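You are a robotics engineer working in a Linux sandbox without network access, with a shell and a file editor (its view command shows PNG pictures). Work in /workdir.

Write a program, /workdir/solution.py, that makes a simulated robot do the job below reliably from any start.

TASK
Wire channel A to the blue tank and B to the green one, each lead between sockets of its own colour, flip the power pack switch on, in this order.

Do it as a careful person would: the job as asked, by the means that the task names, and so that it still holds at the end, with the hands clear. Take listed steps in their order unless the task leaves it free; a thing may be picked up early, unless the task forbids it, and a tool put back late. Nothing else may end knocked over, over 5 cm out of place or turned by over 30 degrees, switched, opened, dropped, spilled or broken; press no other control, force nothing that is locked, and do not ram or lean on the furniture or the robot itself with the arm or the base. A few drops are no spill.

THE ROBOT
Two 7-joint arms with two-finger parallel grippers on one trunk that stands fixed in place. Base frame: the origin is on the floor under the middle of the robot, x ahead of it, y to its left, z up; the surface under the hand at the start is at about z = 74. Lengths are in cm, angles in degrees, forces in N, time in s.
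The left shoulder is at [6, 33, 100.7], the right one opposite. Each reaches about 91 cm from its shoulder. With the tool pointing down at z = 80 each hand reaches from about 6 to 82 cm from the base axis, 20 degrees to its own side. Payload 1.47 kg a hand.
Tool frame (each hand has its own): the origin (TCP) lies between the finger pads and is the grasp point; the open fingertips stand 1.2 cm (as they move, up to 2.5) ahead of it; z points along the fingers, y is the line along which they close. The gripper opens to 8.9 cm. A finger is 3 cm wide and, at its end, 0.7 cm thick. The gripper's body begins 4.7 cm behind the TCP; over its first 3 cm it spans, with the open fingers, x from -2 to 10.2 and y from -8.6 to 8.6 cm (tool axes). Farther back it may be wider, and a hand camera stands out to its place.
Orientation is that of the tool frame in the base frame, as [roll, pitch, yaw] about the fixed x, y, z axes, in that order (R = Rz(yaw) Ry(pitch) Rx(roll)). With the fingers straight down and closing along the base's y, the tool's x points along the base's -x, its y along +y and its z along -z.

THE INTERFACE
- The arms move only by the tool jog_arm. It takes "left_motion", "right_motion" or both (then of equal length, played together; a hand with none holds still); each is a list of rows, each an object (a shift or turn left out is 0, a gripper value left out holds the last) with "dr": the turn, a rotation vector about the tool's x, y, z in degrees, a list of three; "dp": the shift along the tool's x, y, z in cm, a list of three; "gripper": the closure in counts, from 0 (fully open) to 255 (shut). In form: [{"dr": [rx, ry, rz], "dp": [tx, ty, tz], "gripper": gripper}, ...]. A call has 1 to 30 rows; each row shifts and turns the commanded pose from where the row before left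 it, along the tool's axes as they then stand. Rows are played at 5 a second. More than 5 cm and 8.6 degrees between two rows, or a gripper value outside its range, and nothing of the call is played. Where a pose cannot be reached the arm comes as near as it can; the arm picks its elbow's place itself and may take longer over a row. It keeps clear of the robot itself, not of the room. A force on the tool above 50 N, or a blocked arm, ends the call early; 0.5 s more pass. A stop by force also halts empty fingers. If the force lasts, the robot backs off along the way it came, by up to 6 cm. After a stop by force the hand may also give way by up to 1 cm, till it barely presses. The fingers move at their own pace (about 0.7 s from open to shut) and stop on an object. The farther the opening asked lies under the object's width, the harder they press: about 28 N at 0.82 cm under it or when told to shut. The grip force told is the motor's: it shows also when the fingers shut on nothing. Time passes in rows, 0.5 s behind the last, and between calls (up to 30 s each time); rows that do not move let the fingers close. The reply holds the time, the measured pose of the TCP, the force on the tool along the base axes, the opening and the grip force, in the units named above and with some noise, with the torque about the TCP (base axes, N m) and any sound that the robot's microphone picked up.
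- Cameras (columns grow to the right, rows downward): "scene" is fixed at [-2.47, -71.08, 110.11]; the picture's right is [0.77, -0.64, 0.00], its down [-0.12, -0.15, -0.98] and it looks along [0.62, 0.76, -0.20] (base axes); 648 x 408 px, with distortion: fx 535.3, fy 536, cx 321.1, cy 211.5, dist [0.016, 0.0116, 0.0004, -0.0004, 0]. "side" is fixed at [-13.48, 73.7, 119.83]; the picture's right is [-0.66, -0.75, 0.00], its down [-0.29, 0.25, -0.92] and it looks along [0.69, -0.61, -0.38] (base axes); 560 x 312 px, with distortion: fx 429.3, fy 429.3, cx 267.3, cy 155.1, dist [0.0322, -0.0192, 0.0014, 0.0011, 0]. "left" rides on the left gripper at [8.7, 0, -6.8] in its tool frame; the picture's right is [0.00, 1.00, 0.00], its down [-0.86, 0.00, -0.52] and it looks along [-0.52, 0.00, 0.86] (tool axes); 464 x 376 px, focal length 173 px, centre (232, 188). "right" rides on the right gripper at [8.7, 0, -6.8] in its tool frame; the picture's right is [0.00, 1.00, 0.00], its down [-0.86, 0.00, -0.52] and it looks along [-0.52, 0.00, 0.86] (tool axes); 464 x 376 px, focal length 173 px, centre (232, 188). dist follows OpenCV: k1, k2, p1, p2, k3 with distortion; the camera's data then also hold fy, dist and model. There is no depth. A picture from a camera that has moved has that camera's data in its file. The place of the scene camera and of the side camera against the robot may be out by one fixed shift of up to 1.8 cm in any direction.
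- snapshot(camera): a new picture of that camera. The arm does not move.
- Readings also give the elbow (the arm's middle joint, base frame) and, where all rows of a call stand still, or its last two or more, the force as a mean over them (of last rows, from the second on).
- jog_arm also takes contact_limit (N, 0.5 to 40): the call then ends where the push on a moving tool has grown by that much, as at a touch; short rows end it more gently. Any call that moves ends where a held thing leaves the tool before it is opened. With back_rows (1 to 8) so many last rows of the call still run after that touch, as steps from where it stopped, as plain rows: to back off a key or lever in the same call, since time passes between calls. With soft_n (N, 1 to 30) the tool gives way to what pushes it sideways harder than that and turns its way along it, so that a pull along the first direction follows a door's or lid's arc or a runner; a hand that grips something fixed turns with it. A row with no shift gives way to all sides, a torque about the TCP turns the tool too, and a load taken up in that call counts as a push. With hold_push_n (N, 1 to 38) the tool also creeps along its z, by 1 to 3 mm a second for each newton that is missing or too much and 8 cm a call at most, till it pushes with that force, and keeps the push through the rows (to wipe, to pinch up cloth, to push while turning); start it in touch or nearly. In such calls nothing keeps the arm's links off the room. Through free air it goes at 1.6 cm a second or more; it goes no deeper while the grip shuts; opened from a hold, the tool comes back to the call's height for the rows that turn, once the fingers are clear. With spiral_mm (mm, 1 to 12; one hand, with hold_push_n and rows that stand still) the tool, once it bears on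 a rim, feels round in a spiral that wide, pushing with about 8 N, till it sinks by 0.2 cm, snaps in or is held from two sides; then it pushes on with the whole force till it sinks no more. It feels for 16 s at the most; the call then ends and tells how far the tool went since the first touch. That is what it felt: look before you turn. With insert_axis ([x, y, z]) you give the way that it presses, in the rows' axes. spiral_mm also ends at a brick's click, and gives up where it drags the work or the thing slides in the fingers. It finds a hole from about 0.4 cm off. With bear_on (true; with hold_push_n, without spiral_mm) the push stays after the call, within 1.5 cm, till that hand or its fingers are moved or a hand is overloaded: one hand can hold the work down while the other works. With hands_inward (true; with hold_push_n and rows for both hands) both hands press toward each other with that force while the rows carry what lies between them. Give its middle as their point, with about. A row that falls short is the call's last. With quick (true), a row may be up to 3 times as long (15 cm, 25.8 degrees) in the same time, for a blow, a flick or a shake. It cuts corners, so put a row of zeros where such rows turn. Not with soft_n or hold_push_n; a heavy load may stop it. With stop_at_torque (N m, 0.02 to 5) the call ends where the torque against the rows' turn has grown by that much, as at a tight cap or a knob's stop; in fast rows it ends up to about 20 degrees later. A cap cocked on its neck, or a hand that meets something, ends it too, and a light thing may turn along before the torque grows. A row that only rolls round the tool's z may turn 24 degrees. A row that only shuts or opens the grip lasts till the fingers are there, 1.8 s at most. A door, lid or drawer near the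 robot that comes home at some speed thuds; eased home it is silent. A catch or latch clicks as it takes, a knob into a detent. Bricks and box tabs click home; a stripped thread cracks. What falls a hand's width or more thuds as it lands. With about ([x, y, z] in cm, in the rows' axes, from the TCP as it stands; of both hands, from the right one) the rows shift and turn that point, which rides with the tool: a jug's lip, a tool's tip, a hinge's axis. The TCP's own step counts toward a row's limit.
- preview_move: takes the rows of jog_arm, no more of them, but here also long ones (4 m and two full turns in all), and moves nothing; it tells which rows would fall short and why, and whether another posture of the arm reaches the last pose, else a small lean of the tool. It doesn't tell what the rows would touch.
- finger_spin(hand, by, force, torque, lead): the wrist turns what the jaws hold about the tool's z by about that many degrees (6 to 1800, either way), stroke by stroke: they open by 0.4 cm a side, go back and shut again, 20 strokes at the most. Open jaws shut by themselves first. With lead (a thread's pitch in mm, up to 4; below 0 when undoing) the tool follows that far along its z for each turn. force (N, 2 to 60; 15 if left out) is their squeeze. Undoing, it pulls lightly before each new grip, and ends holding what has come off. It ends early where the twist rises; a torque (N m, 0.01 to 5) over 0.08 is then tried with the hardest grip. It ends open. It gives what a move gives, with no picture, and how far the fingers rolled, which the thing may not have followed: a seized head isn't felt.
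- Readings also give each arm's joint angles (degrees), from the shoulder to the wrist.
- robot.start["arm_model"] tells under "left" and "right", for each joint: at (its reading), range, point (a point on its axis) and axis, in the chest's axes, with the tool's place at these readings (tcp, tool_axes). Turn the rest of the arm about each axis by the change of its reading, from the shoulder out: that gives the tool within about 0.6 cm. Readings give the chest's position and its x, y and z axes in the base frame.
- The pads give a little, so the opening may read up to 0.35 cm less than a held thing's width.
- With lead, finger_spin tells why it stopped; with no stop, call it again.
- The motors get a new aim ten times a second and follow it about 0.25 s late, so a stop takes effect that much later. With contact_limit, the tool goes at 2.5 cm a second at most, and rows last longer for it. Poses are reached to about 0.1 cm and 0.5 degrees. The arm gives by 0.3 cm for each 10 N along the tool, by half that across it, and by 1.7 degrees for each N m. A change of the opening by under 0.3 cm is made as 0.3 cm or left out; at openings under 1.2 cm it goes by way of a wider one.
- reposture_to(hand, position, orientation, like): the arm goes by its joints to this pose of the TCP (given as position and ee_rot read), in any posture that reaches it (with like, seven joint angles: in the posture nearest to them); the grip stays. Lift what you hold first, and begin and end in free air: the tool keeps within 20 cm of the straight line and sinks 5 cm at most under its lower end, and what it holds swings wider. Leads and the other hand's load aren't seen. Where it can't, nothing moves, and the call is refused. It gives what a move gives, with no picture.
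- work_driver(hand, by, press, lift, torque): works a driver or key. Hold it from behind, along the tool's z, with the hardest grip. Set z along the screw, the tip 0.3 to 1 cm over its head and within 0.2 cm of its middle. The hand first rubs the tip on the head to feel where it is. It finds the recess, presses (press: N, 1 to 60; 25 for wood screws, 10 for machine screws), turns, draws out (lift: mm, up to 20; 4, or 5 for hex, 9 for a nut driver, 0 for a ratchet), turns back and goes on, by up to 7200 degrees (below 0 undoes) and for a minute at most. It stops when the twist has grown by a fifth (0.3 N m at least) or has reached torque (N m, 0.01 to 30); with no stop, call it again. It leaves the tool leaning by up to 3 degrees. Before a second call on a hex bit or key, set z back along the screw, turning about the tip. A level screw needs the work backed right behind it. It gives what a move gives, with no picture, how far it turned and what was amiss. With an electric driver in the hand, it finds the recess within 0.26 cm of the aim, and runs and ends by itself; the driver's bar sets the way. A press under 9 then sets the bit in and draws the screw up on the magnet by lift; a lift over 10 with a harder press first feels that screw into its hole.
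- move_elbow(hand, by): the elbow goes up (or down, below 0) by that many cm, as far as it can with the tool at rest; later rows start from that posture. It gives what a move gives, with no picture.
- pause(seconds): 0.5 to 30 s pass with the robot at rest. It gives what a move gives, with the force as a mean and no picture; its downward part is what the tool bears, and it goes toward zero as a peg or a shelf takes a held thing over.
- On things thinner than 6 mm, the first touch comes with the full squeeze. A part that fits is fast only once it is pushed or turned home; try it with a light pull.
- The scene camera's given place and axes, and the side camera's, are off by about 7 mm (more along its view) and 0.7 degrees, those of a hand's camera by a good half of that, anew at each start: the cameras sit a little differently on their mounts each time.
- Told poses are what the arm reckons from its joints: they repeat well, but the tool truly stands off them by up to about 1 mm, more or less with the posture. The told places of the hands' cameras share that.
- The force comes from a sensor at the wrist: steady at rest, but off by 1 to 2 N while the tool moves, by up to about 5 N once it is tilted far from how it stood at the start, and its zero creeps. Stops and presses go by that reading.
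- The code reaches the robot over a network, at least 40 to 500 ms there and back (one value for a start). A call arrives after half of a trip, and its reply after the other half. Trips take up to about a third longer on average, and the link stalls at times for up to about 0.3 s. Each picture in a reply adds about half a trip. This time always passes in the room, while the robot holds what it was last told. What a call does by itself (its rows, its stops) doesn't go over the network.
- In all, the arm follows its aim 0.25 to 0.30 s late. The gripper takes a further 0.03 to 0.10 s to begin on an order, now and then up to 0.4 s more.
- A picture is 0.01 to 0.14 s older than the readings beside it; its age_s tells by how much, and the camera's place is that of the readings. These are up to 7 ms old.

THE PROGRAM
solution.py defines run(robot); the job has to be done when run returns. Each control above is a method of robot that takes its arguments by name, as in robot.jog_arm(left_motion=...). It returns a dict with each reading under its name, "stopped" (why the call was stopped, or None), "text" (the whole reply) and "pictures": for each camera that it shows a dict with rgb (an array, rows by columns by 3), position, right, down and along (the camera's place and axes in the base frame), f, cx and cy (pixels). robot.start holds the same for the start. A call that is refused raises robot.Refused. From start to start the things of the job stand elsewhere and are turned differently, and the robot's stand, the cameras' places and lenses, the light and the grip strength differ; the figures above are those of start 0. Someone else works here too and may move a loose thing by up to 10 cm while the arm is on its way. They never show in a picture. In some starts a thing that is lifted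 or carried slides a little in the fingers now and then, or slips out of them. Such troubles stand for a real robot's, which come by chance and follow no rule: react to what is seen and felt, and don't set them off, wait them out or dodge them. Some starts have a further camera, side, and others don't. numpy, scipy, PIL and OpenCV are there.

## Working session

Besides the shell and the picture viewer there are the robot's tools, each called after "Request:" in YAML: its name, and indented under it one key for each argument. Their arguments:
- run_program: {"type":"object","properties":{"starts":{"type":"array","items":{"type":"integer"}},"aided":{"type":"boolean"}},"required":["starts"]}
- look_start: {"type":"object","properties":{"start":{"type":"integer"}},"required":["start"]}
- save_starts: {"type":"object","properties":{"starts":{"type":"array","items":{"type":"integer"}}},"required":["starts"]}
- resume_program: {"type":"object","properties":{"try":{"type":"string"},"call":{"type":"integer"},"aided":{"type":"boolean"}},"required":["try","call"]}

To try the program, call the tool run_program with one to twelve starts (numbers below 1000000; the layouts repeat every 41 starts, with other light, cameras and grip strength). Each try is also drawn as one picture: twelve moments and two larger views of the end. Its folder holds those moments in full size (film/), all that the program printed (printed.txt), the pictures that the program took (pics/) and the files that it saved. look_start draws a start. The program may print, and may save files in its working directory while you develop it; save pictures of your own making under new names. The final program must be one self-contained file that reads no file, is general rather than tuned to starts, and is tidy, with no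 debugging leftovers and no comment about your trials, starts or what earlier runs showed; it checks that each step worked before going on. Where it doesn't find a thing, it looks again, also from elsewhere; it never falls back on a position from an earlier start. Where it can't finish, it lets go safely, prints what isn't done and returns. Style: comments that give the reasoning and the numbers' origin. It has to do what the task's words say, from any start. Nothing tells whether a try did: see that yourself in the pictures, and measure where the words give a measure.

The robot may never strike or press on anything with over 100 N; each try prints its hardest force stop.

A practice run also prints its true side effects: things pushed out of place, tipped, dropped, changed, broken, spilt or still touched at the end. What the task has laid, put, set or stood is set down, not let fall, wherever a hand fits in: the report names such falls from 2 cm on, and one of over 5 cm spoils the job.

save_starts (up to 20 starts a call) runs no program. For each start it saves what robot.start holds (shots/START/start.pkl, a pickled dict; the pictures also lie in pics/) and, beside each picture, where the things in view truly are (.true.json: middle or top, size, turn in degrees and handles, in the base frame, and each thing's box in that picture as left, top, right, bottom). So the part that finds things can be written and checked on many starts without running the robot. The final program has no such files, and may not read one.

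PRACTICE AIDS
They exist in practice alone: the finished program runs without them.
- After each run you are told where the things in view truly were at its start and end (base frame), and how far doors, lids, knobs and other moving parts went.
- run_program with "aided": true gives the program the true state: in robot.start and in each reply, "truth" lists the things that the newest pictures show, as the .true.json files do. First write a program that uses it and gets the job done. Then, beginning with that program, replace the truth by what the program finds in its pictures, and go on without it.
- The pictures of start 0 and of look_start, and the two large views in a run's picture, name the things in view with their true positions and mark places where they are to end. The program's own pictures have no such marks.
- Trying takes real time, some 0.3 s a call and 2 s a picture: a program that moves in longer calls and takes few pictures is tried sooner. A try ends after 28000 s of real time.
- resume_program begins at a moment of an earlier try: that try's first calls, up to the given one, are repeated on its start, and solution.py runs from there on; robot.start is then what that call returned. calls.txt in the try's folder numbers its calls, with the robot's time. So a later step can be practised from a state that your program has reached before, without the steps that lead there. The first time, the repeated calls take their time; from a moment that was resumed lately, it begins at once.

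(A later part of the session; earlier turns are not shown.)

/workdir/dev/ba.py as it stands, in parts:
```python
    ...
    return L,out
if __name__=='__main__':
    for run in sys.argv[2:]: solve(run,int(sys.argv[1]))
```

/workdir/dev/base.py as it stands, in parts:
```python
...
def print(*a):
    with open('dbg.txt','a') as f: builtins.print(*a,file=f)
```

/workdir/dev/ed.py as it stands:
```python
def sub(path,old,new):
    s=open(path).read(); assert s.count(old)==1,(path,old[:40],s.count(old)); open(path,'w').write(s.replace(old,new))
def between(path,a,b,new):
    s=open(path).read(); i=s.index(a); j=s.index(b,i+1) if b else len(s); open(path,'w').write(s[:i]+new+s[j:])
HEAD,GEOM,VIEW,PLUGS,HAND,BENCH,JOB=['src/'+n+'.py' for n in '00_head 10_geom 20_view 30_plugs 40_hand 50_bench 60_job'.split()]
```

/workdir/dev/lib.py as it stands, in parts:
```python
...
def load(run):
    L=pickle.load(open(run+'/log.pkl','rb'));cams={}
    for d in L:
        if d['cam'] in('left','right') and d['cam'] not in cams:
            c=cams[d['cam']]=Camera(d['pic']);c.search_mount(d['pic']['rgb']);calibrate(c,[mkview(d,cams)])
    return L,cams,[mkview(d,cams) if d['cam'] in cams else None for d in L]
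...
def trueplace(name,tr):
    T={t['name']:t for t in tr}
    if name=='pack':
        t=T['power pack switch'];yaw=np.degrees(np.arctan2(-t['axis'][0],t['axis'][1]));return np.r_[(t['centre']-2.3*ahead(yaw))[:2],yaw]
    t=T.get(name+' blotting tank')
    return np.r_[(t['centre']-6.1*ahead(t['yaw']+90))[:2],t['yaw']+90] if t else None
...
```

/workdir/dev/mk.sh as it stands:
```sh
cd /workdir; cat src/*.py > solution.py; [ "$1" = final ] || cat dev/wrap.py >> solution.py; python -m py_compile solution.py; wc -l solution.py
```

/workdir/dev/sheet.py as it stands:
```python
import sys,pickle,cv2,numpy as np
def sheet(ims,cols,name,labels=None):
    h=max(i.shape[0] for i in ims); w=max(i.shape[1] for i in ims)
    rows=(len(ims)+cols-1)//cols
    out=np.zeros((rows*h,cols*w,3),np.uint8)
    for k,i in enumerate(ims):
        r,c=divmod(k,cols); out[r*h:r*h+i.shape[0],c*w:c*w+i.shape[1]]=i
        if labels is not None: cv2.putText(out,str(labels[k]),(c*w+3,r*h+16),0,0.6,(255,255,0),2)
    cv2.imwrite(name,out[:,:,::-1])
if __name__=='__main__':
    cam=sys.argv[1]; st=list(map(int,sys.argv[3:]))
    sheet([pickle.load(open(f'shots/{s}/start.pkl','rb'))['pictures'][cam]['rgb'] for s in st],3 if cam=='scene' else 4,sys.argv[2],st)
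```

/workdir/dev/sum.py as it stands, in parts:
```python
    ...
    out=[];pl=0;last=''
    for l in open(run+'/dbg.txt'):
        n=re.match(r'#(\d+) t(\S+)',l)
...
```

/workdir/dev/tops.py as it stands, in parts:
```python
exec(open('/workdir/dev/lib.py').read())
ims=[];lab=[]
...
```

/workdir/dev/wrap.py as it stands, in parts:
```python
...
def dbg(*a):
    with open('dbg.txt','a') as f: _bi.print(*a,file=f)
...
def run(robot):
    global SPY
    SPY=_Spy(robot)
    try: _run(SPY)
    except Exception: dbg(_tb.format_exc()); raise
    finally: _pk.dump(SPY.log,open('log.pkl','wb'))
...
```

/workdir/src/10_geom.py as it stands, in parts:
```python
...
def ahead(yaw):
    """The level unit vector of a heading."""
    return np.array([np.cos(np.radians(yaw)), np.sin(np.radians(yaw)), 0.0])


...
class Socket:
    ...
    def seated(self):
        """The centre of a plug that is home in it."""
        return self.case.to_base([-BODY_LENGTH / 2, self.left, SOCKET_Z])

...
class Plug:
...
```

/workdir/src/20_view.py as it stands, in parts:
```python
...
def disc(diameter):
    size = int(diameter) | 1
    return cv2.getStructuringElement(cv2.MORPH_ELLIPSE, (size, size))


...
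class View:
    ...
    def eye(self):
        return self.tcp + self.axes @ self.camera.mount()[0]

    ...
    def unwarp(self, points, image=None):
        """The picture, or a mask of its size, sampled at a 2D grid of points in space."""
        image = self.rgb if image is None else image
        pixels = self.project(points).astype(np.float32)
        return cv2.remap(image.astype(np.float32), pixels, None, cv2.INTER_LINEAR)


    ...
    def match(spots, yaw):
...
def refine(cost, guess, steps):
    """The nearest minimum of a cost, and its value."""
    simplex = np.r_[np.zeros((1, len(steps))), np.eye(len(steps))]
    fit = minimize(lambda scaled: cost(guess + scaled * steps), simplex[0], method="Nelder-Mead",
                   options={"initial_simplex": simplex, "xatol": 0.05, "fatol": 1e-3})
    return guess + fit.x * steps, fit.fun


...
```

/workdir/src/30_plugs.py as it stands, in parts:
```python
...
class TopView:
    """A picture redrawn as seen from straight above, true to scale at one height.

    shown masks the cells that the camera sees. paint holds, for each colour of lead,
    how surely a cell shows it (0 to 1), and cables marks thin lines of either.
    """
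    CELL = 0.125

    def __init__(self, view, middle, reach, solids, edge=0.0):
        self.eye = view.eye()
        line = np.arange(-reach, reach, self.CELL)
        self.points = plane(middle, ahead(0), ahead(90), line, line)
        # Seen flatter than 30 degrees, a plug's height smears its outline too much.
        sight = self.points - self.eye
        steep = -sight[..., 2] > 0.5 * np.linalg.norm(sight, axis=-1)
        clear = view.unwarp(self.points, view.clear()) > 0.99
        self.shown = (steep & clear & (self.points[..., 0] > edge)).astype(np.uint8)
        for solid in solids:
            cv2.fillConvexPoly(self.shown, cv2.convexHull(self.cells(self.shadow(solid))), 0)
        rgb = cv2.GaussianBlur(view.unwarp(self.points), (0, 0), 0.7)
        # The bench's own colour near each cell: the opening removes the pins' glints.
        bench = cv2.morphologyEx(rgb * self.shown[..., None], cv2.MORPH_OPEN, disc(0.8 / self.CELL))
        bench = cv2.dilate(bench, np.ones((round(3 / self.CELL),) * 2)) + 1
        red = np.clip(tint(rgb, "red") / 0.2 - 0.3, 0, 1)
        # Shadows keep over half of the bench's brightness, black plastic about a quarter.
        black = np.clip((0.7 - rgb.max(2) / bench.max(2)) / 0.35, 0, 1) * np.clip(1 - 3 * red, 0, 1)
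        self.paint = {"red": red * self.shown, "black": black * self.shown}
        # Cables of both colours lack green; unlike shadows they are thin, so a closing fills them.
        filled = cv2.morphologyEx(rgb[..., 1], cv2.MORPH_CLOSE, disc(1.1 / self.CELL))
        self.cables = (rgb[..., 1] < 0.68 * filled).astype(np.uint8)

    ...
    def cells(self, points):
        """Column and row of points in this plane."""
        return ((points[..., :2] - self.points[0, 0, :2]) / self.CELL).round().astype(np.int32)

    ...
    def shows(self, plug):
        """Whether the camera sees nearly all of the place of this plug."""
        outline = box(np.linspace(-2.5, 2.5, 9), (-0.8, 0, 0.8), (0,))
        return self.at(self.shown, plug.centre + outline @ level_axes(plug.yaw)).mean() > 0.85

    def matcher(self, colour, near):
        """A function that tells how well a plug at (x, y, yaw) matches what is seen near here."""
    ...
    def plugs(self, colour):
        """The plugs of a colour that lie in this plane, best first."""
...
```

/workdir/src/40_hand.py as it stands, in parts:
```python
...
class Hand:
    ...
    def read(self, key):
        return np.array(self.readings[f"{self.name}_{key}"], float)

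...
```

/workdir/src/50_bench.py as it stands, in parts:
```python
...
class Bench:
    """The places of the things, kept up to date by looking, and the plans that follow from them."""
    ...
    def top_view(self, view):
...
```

View /workdir/view/a.png

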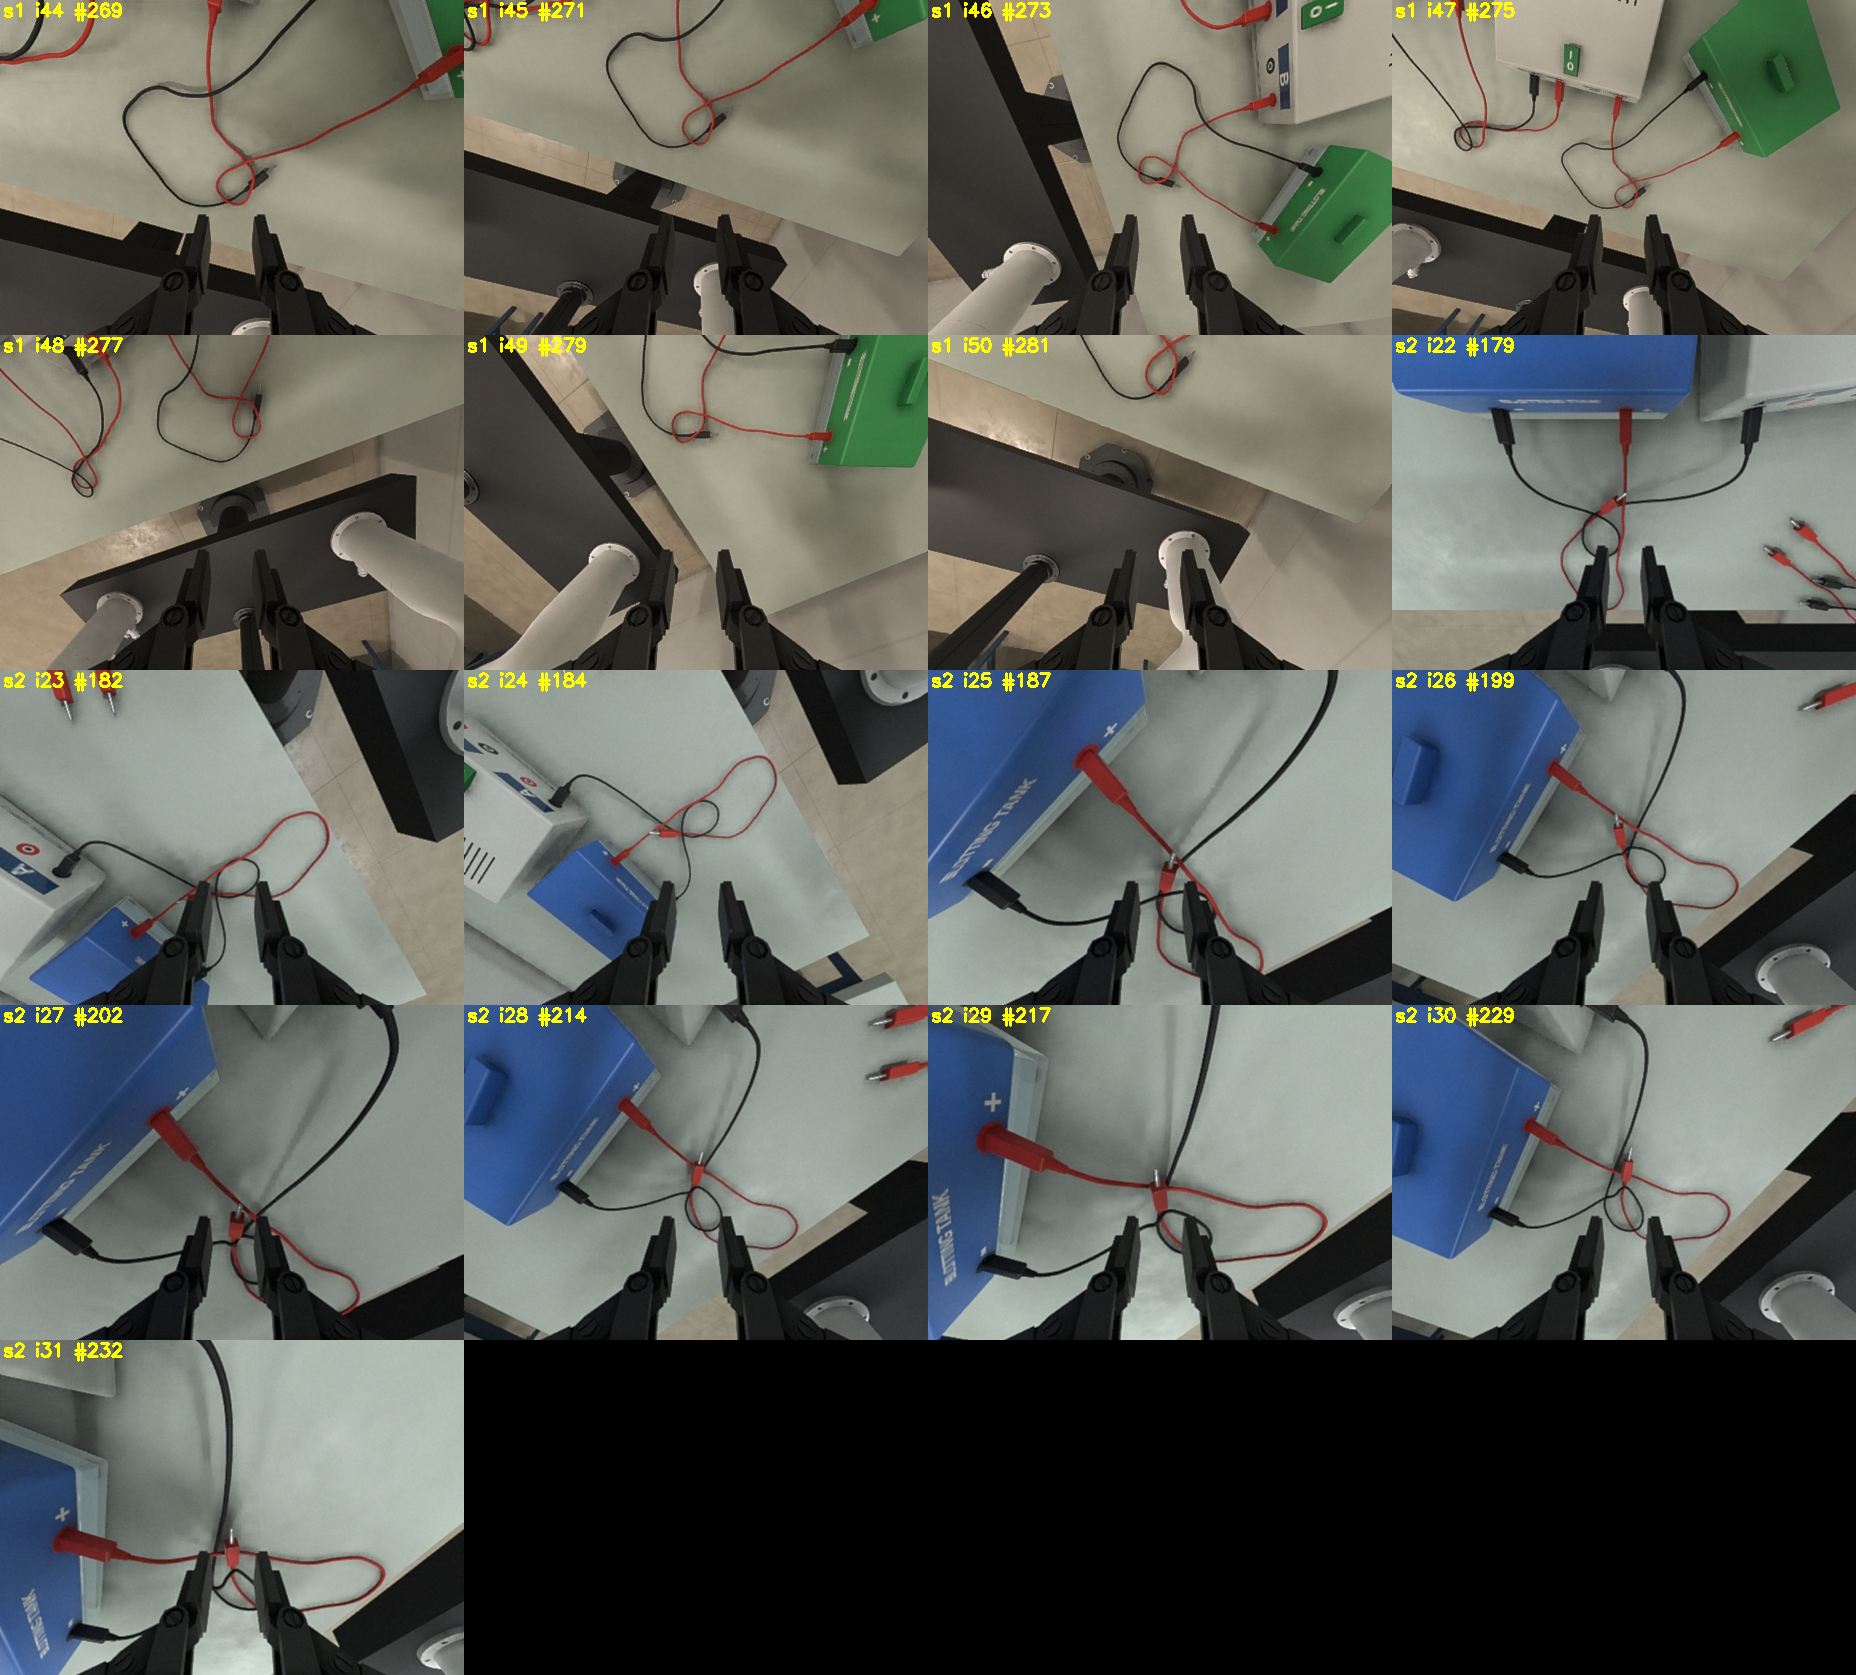

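```bash
cd /workdir && nproc && cat > dev/det.py <<'E'
exec(open('/workdir/dev/lib.py').read())
from multiprocessing import Pool
cv2.setNumThreads(1)
def one(run):
    L,cams,V=load(run);b=Bench();out=[]
    b.edge=float([l.split()[-1] for l in open(run+'/dbg.txt') if l.startswith('== find_edge') and 'None' not in l][0])
    for i,(d,v) in enumerate(zip(L,V)):
        tr=d.get('truth') or []
        for c in b.cases:
            try: p=trueplace(c.name,tr)
            except KeyError: p=None
            if p is not None: c.place=p
        if d['tag']!='observe' or any(c.place is None for c in b.cases): continue
        P=[t for t in tr if 'plug' in t['name']]
        for c in b.cases:
            for s in c.sockets:
                if any(np.linalg.norm(t['centre']-s.seated())<1.5 for t in P): s.plug=1
        top=b.top_view(v)
        for col in('red','black'):
            T=[np.array(c) for c in {tuple(t['centre']) for t in P if t['name'].startswith(col)}];F=top.plugs(col)
            for t in T:
                if t[2]<76 and all(top.shows(Plug(col,t,y)) for y in(0,90)):
                    f=[p for p in F if np.linalg.norm((p.centre-t)[:2])<1.3]
                    out.append(('hit' if f else 'miss',run[5:],i,col,round(f[0].score,2) if f else 0,round(np.linalg.norm(t-v.eye()))))
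            for p in F:
                if all(np.linalg.norm((p.centre-t)[:2])>1.3 for t in T): out.append(('false',run[5:],i,col,round(p.score,2),round(np.linalg.norm(p.centre-v.eye()))))
    return out
if __name__=='__main__':
    runs=sorted(sum((glob.glob('runs/'+a+'*') for a in sys.argv[1:]),[]))
    R=sum(Pool(4).map(one,runs),[])
    H=[r[4] for r in R if r[0]=='hit'];print(len(H),np.percentile(H,[1,5,25,50]))
    for k in('miss','false'):
        X=[r for r in R if r[0]==k];print(k,len(X),' '.join('%s:%d%s/%.2f/%d'%(r[1].replace('_start','s'),r[2],r[3][0],r[4],r[5]) for r in X[:70]))
E
export OMP_NUM_THREADS=1 OPENBLAS_NUM_THREADS=1; time python dev/det.py 017 016
cat > /tmp/e.py <<'E'
exec(open('dev/ed.py').read())
sub(PLUGS,'''        self.paint = {"red": red * self.shown, "black": black * self.shown}
''','''        self.paint = {}
        for colour, own, other in (("red", red, black), ("black", black, red)):
            # Under a cable of the other colour, a plug goes on as it is on both sides of it.
            bridged = cv2.morphologyEx(own, cv2.MORPH_CLOSE, disc(1.2 / self.CELL))
            crossed = cv2.dilate(other, disc(3)) > 0.3
            self.paint[colour] = np.where(crossed, bridged, own) * self.shown
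''')
E
python /tmp/e.py; python dev/det.py 017 016
```

```text
2
693 [0.68 0.78 0.87 0.92]
miss 26 016s10:42b/0.00/28 016s17:10r/0.00/29 016s17:14r/0.00/26 016s4:11r/0.00/29 016s4:29b/0.00/17 016s4:30b/0.00/26 016s4:32b/0.00/26 016s8:12r/0.00/33 016s8:36b/0.00/26 016s8:47b/0.00/25 016s8:55b/0.00/25 017s1:44b/0.00/25 017s1:45b/0.00/32 017s1:46b/0.00/33 017s1:47b/0.00/41 017s1:48b/0.00/39 017s1:49b/0.00/38 017s1:50b/0.00/40 017s13:12b/0.00/27 017s13:13r/0.00/20 017s2:10b/0.00/33 017s2:26r/0.00/33 017s2:31r/0.00/16 017s6:14b/0.00/26 017s8:12r/0.00/32 017s8:13r/0.00/17
false 12 016s4:43b/0.72/27 017s0:20b/0.61/18 017s1:50r/0.57/40 017s2:25r/0.76/18 017s2:26r/0.86/24 017s2:27r/0.73/18 017s2:29r/0.78/16 017s2:30b/0.67/24 017s2:31r/0.79/18 017s2:31b/0.82/16 017s2:46b/0.56/31 017s2:50r/0.55/31
696 [0.69 0.77 0.87 0.92]
miss 23 016s10:42b/0.00/28 016s17:10r/0.00/29 016s17:14r/0.00/26 016s4:11r/0.00/29 016s4:29b/0.00/17 016s4:32b/0.00/26 016s8:12r/0.00/33 016s8:36b/0.00/26 016s8:47b/0.00/25 016s8:55b/0.00/25 017s1:45b/0.00/32 017s1:46b/0.00/33 017s1:47b/0.00/41 017s1:48b/0.00/39 017s1:49b/0.00/38 017s1:50b/0.00/40 017s13:12b/0.00/27 017s13:13r/0.00/20 017s2:10b/0.00/33 017s2:26r/0.00/33 017s6:14b/0.00/26 017s8:12r/0.00/32 017s8:13r/0.00/17
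false 11 016s4:43b/0.72/27 017s0:20b/0.61/18 017s1:50r/0.57/40 017s2:25r/0.77/18 017s2:26r/0.86/24 017s2:27r/0.75/18 017s2:29r/0.78/16 017s2:30b/0.69/24 017s2:31b/0.83/16 017s2:46b/0.59/31 017s2:50r/0.57/31
real	2m20.147s
user	4m22.256s
sys	0m5.829s
```

```bash
cd /workdir && cat > dev/det2.py <<'E'
exec(open('/workdir/dev/lib.py').read())
import re
ims=[];lab=[];C={}
for spec in sys.argv[1:]:
    r,s,i,col=re.match(r'(\d+)s(\d+):(\d+)(\w)',spec).groups();run=f'runs/{r}_start{s}';i=int(i);col={'r':'red','b':'black'}[col]
    if run not in C: C[run]=load(run)
    L,cams,V=C[run];b=Bench()
    b.edge=float([l.split()[-1] for l in open(run+'/dbg.txt') if l.startswith('== find_edge') and 'None' not in l][0])
    for d in L[:i+1]:
        tr=d.get('truth') or []
        for c in b.cases:
            try: p=trueplace(c.name,tr)
            except KeyError: p=None
            if p is not None: c.place=p
    P=[t for t in tr if 'plug' in t['name']];v=V[i]
    for c in b.cases:
        for s in c.sockets:
            if any(np.linalg.norm(t['centre']-s.seated())<1.5 for t in P): s.plug=1
    top=b.top_view(v);F=top.plugs(col)
    T=[np.array(c) for c in {tuple(t['centre']) for t in P if t['name'].startswith(col)}]
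    X=[('miss z%.1f'%t[2],t) for t in T if t[2]<76 and all(top.shows(Plug(col,t,y)) for y in(0,90)) and not any(np.linalg.norm((p.centre-t)[:2])<1.3 for p in F)]
    X+=[('false',p.centre) for p in F if all(np.linalg.norm((p.centre-t)[:2])>1.3 for t in T)]
    for k,t in X:
        x,y=top.cells(t);m=top.matcher(col,t)
        best=min(refine(lambda p:-m(p),np.r_[t[:2],yaw],[.3,.3,8])[1] for yaw in range(0,360,30))
        crop=lambda a:cv2.resize(cv2.getRectSubPix(a.astype(np.uint8),(80,80),(float(x),float(y))),None,fx=2.3,fy=2.3)
        ims.append(np.hstack([crop(v.unwarp(top.points)),crop(np.dstack([top.paint[col]*255]*2+[np.where(top.shown,top.paint[col]*255,120)]))]));lab.append('%s %s %.2f'%(spec,k,-best))
sheet(ims,5,'view/a.png',lab)
E
python dev/det2.py 016s10:42b 016s17:10r 016s4:11r 016s4:29b 016s4:32b 016s8:12r 016s8:36b 016s8:47b 016s8:55b 017s1:45b 017s1:46b 017s1:47b 017s1:49b 017s13:12b 017s13:13r 017s2:10b 017s6:14b 017s8:13r 016s4:43b 017s0:20b 017s2:25r 017s2:26r 017s2:30b 017s2:31b 017s2:46b
```

```text
(no output)
```

View /workdir/view/a.png

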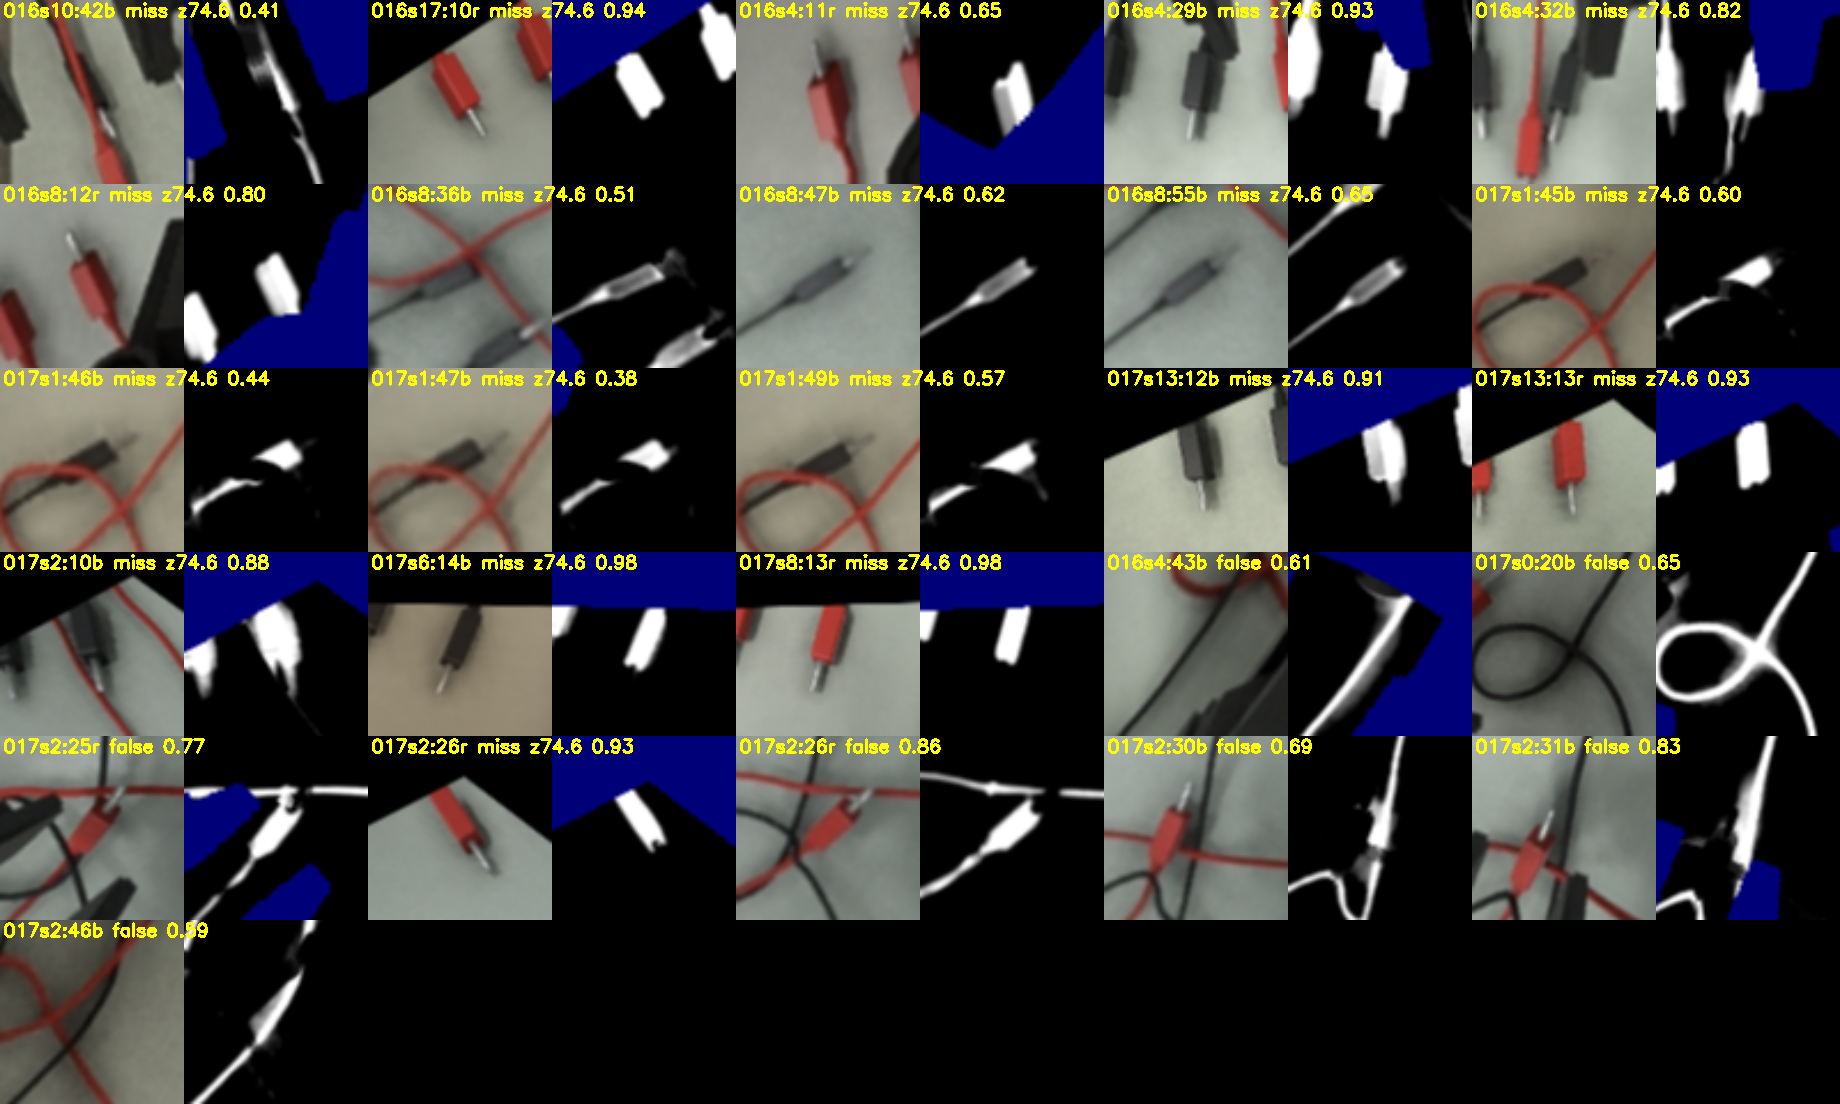

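```bash
cd /workdir && export OMP_NUM_THREADS=1 OPENBLAS_NUM_THREADS=1; cat > /tmp/e.py <<'E'
exec(open('dev/ed.py').read())
sub(PLUGS,'np.clip(1 - 3 * red, 0, 1)','np.clip(1 - 1.5 * red, 0, 1)')
sub(PLUGS,'''            bridged = cv2.morphologyEx(own, cv2.MORPH_CLOSE, disc(1.2 / self.CELL))
''','''            bridged = np.max([cv2.morphologyEx(own, cv2.MORPH_CLOSE, bar) for bar in self.BARS], 0)
''')
sub(PLUGS,'''    CELL = 0.125
''','''    CELL = 0.125
    BARS = [np.uint8(bar) for bar in (np.ones((1, 11)), np.ones((11, 1)), np.eye(9), np.eye(9)[::-1])]
''')
sub('dev/det.py',"all(top.shows(Plug(col,t,y)) for y in(0,90))","all(top.shows(Plug(col,t+.7*ahead(y),y)) for y in range(0,360,45))")
E
python /tmp/e.py; python dev/det.py 017 016
```

```text
661 [0.69 0.77 0.87 0.92]
miss 3 016s8:36b/0.00/26 016s8:47b/0.00/25 016s8:55b/0.00/25
false 16 016s4:43b/0.71/27 016s8:40r/0.59/25 016s8:45r/0.56/25 017s0:20b/0.61/18 017s1:50r/0.58/40 017s2:25r/0.79/18 017s2:26r/0.87/24 017s2:26b/0.63/24 017s2:27r/0.75/18 017s2:29r/0.80/16 017s2:30b/0.78/24 017s2:31b/0.81/16 017s2:46b/0.63/31 017s2:50r/0.62/31 017s3:15r/0.59/19 017s6:32b/0.57/16
```

```bash
cd /workdir && sed -i 's/(thick > 0.25) \& (thick < 0.97)/(thick > 0.15) \& (thick < 0.97)/' src/30_plugs.py && sh dev/mk.sh
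```

```text
1416 solution.py
```

Request:
run_program:
  starts: [0,3]
  aided: true

```text
start 0: the program ran to its end; ended at 631 s after 398 calls; force stops 0; side effects: none; picture: runs/022_start0/film.png
truly, at the start (base frame, cm): red lead middle [28.2, 33.0, 74.0]; red plug middle [32.8, 17.8, 74.6], turned 139.0 degrees; red plug middle [37.3, 20.0, 74.6], turned -163.0 degrees; black lead middle [48.1, 28.9, 74.2]; black plug middle [49.1, 13.7, 74.6], turned 93.0 degrees; black plug middle [54.1, 13.9, 74.6], turned 106.0 degrees; black lead middle [38.5, -5.2, 74.2]; black plug middle [35.0, 9.7, 74.6], turned 113.0 degrees; black plug middle [39.9, 10.9, 74.6], turned 99.0 degrees; red lead middle [43.9, -24.3, 74.2]; red plug middle [44.3, -8.5, 74.6], turned 84.0 degrees; red plug middle [49.3, -9.4, 74.6], turned 79.0 degrees; power pack switch middle [63.2, 5.7, 83.4], turned to -12.0 degrees (shut -12.0, open 12.0); blue blotting tank middle [58.9, 31.2, 79.3], turned -88.0 degrees
truly, at the end (base frame, cm): red lead middle [43.9, 9.8, 76.2]; red plug middle [59.4, 8.2, 78.8], turned 149.0 degrees; red plug middle [51.9, 25.0, 78.8], turned 158.0 degrees; black lead middle [42.0, 21.1, 76.3]; black plug middle [58.9, 12.4, 78.8], turned -151.0 degrees; black plug middle [51.5, 37.0, 78.8], turned 178.0 degrees; black lead middle [48.3, -6.8, 76.0]; black plug middle [60.0, 2.4, 78.8], turned 18.0 degrees; black plug middle [66.1, -12.8, 78.8], turned -57.0 degrees; red lead middle [49.0, -15.2, 76.0]; red plug middle [60.5, -1.8, 78.8], turned -11.0 degrees; red plug middle [65.8, -24.8, 78.8], turned 32.0 degrees; power pack switch middle [63.3, 5.7, 83.4], turned to 12.0 degrees (shut -12.0, open 12.0); blue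 blotting tank middle [59.0, 31.2, 79.3], turned -89.0 degrees
truly, parts that move: power pack switch turns from -12 (shut) to 12 (open) degrees: -12 at the start, -12 to 12 on the way, 12 at the end
Done: finding the things
Done: wiring channel A to the blue tank
Done: wiring channel B to the green tank
Done: switching the power pack on

start 3: the program ran to its end; ended at 854 s after 593 calls; force stops 0; side effects: none; picture: runs/022_start3/film.png
truly, at the start (base frame, cm): red lead middle [39.4, 34.2, 74.3]; red plug middle [36.7, 18.5, 74.6], turned 82.0 degrees; red plug middle [41.7, 18.5, 74.6], turned -90.0 degrees; black lead middle [44.8, 22.4, 74.2]; black plug middle [34.8, 10.1, 74.6], turned 88.0 degrees; black plug middle [39.1, 7.6, 74.6], turned 62.0 degrees; black lead middle [32.2, -34.8, 74.3]; black plug middle [26.1, -21.2, 74.6], turned 72.0 degrees; black plug middle [31.6, -18.0, 74.6], turned -81.0 degrees; red lead middle [36.5, -23.2, 74.3]; red plug middle [38.9, -7.3, 74.6], turned 31.0 degrees; red plug middle [43.6, -9.2, 74.6], turned 31.0 degrees; power pack switch middle [53.0, -0.4, 83.4], turned to -12.0 degrees (shut -12.0, open 12.0); green blotting tank middle [56.5, -26.8, 79.3], turned -87.0 degrees; power pack middle [59.6, -1.4, 78.6], turned -98.0 degrees; blue blotting tank middle [66.5, 24.2, 79.3], turned -95.0 degrees
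truly, at the end (base frame, cm): red lead middle [40.1, 14.2, 77.5]; red plug middle [48.8, 1.6, 78.8], turned 91.0 degrees; red plug middle [58.8, 18.9, 78.8], turned 104.0 degrees; black lead middle [46.4, 19.8, 77.2]; black plug middle [49.2, 5.8, 78.8], turned -93.0 degrees; black plug middle [59.9, 30.8, 78.8], turned 84.0 degrees; black lead middle [34.0, -13.7, 75.9]; black plug middle [48.6, -4.2, 78.8], turned 73.0 degrees; black plug middle [48.9, -21.2, 78.8], turned 34.0 degrees; red lead middle [35.2, -22.7, 75.9]; red plug middle [48.4, -8.4, 78.8], turned 28.0 degrees; red plug middle [49.6, -33.1, 78.8], turned 69.0 degrees; power pack switch middle [52.4, -1.5, 83.4], turned to 12.0 degrees (shut -12.0, open 12.0); green blotting tank middle [56.5, -26.8, 79.3], turned -87.0 degrees; blue blotting tank middle [66.6, 24.2, 79.3], turned -95.0 degrees
truly, parts that move: power pack switch turns from -12 (shut) to 12 (open) degrees: -12 at the start, -12 to 12 on the way, 12 at the end
Done: finding the things
Done: wiring channel A to the blue tank
Done: wiring channel B to the green tank
Done: switching the power pack on
```

```bash
cd /workdir && python dev/sum.py 022
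```

```text
022_start0 t 631/1020 
 #11 blue black: t(l10,t-0,z74.5) set_down#21 <#34 take/nudge/nudge stopped in row 7 (left> T s-0.62 set_down#38 <#39 set_down/carry stopped in row 8 (left> t(l0,t0,z74.1) set_down#53 <#54 set_down/carry stopped in row 8 (left> <#55 set_down stopped in row 1 (left> t(l0,t0,z74.1) set_down#68 T s-0.08 [p12 r2 t11.9 d1.57 F22,0,12 M19,4 ok] 
 #102 A black: T s-0.20 [p4 r5 t8.9 d1.60 F22,3,9 M-8,-6 ok] 
 #137 blue red: T s0.16 [p2 r5 t8.7 d1.64 F24,-0,12 M7,5 ok] 
 #170 A red: t(l0,t-0,z74.4) set_down#181 T s0.06 miss miss [p6 r2 t11.8 d1.60 F22,4,8 M12,-7 ok] 
 #232 green red: T s0.06 [p3 r6 t8.6 d1.66 F22,-1,9 M-6,3 ok] 
 #265 B red: T s0.08 [p6 r5 t8.8 d1.63 F24,-5,10 M1,7 ok] 
 #299 green black: t(l0,t0,z74.5) set_down#310 T s0.10 [p4 r4 t9.5 d1.67 F22,-2,8 M-6,-11 ok] 
 #345 B black: T s0.08 [p6 r5 t8.5 d1.62 F26,-4,10 M-2,4 ok] 5.64  6.06 84.29  6.16 -0.09 25.4 ] F [-1.3 -0.4  5.1] click
   Done: switching the power pack on
022_start3 t 854/1520 
 #11 blue red: t(l0,t-0,z74.2) set_down#21 T s0.10 [p7 r4 t9.8 d1.63 F22,1,9 M-3,5 ok] 
 #57 A red: T s0.16 [p3 r5 t8.8 d1.65 F20,3,8 M-9,-7 ok] 
 #90 blue black: <#100 take/nudge/nudge stopped in row 6 (left> take- <#112 take/nudge/nudge stopped in row 7 (left> take- <#124 take/nudge/nudge stopped in row 7 (left> t(l0,t-0,z74.8) set_down#125 <#126 set_down/carry stopped in row 4 (left> <#127 set_down stopped in row 2 (left> t(l-0,t0,z74.1) set_down#140 t(l0,t0,z74.1) set_down#154 <#155 set_down/carry stopped in row 5 (left> REPOSTURE#164 t(l-0,t-0,z74.1) set_down#170 T s-0.02 [p4 r4 t9.6 d1.65 F22,-2,11 M-1,7 ok] 
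 #206 A black: T align- set_down#218 find_case_again#221 T s-0.34 miss miss miss miss miss miss miss set_down#277 <#283 set_down/carry stopped in row 8 (left> T s-0.28 miss miss miss miss miss miss miss set_down#335 T s-0.20 miss wedge [p12 r8 t5.3 d1.60 F22,4,10 M-3,2 ok] 
 #395 green red: t(l0,t20,z74.7) set_down#405 T s0.24 [p3 r7 t7.0 d1.64 F20,-0,8 M-3,6 ok] 
 #443 B red: T s0.10 [p3 r7 t7.0 d1.68 F18,-2,7 M-5,-6 ok] 
 #478 green black: t(l0,t0,z74.2) set_down#489 <#490 set_down/carry stopped in row 6 (righ> <#491 set_down stopped in row 1 (righ> t(l-0,t0,z74.1) set_down#504 T s0.14 [p4 r3 t11.1 d1.65 F18,1,8 M-3,-9 ok] 
 #538 B black: T s0.10 [p5 r5 t9.3 d1.67 F19,-4,9 M2,-0 ok] 4.78 -1.58 84.19 -3.26  0.09 25.1 ] F [-0.6 -1.1  3.7] click
   Done: switching the power pack on
```

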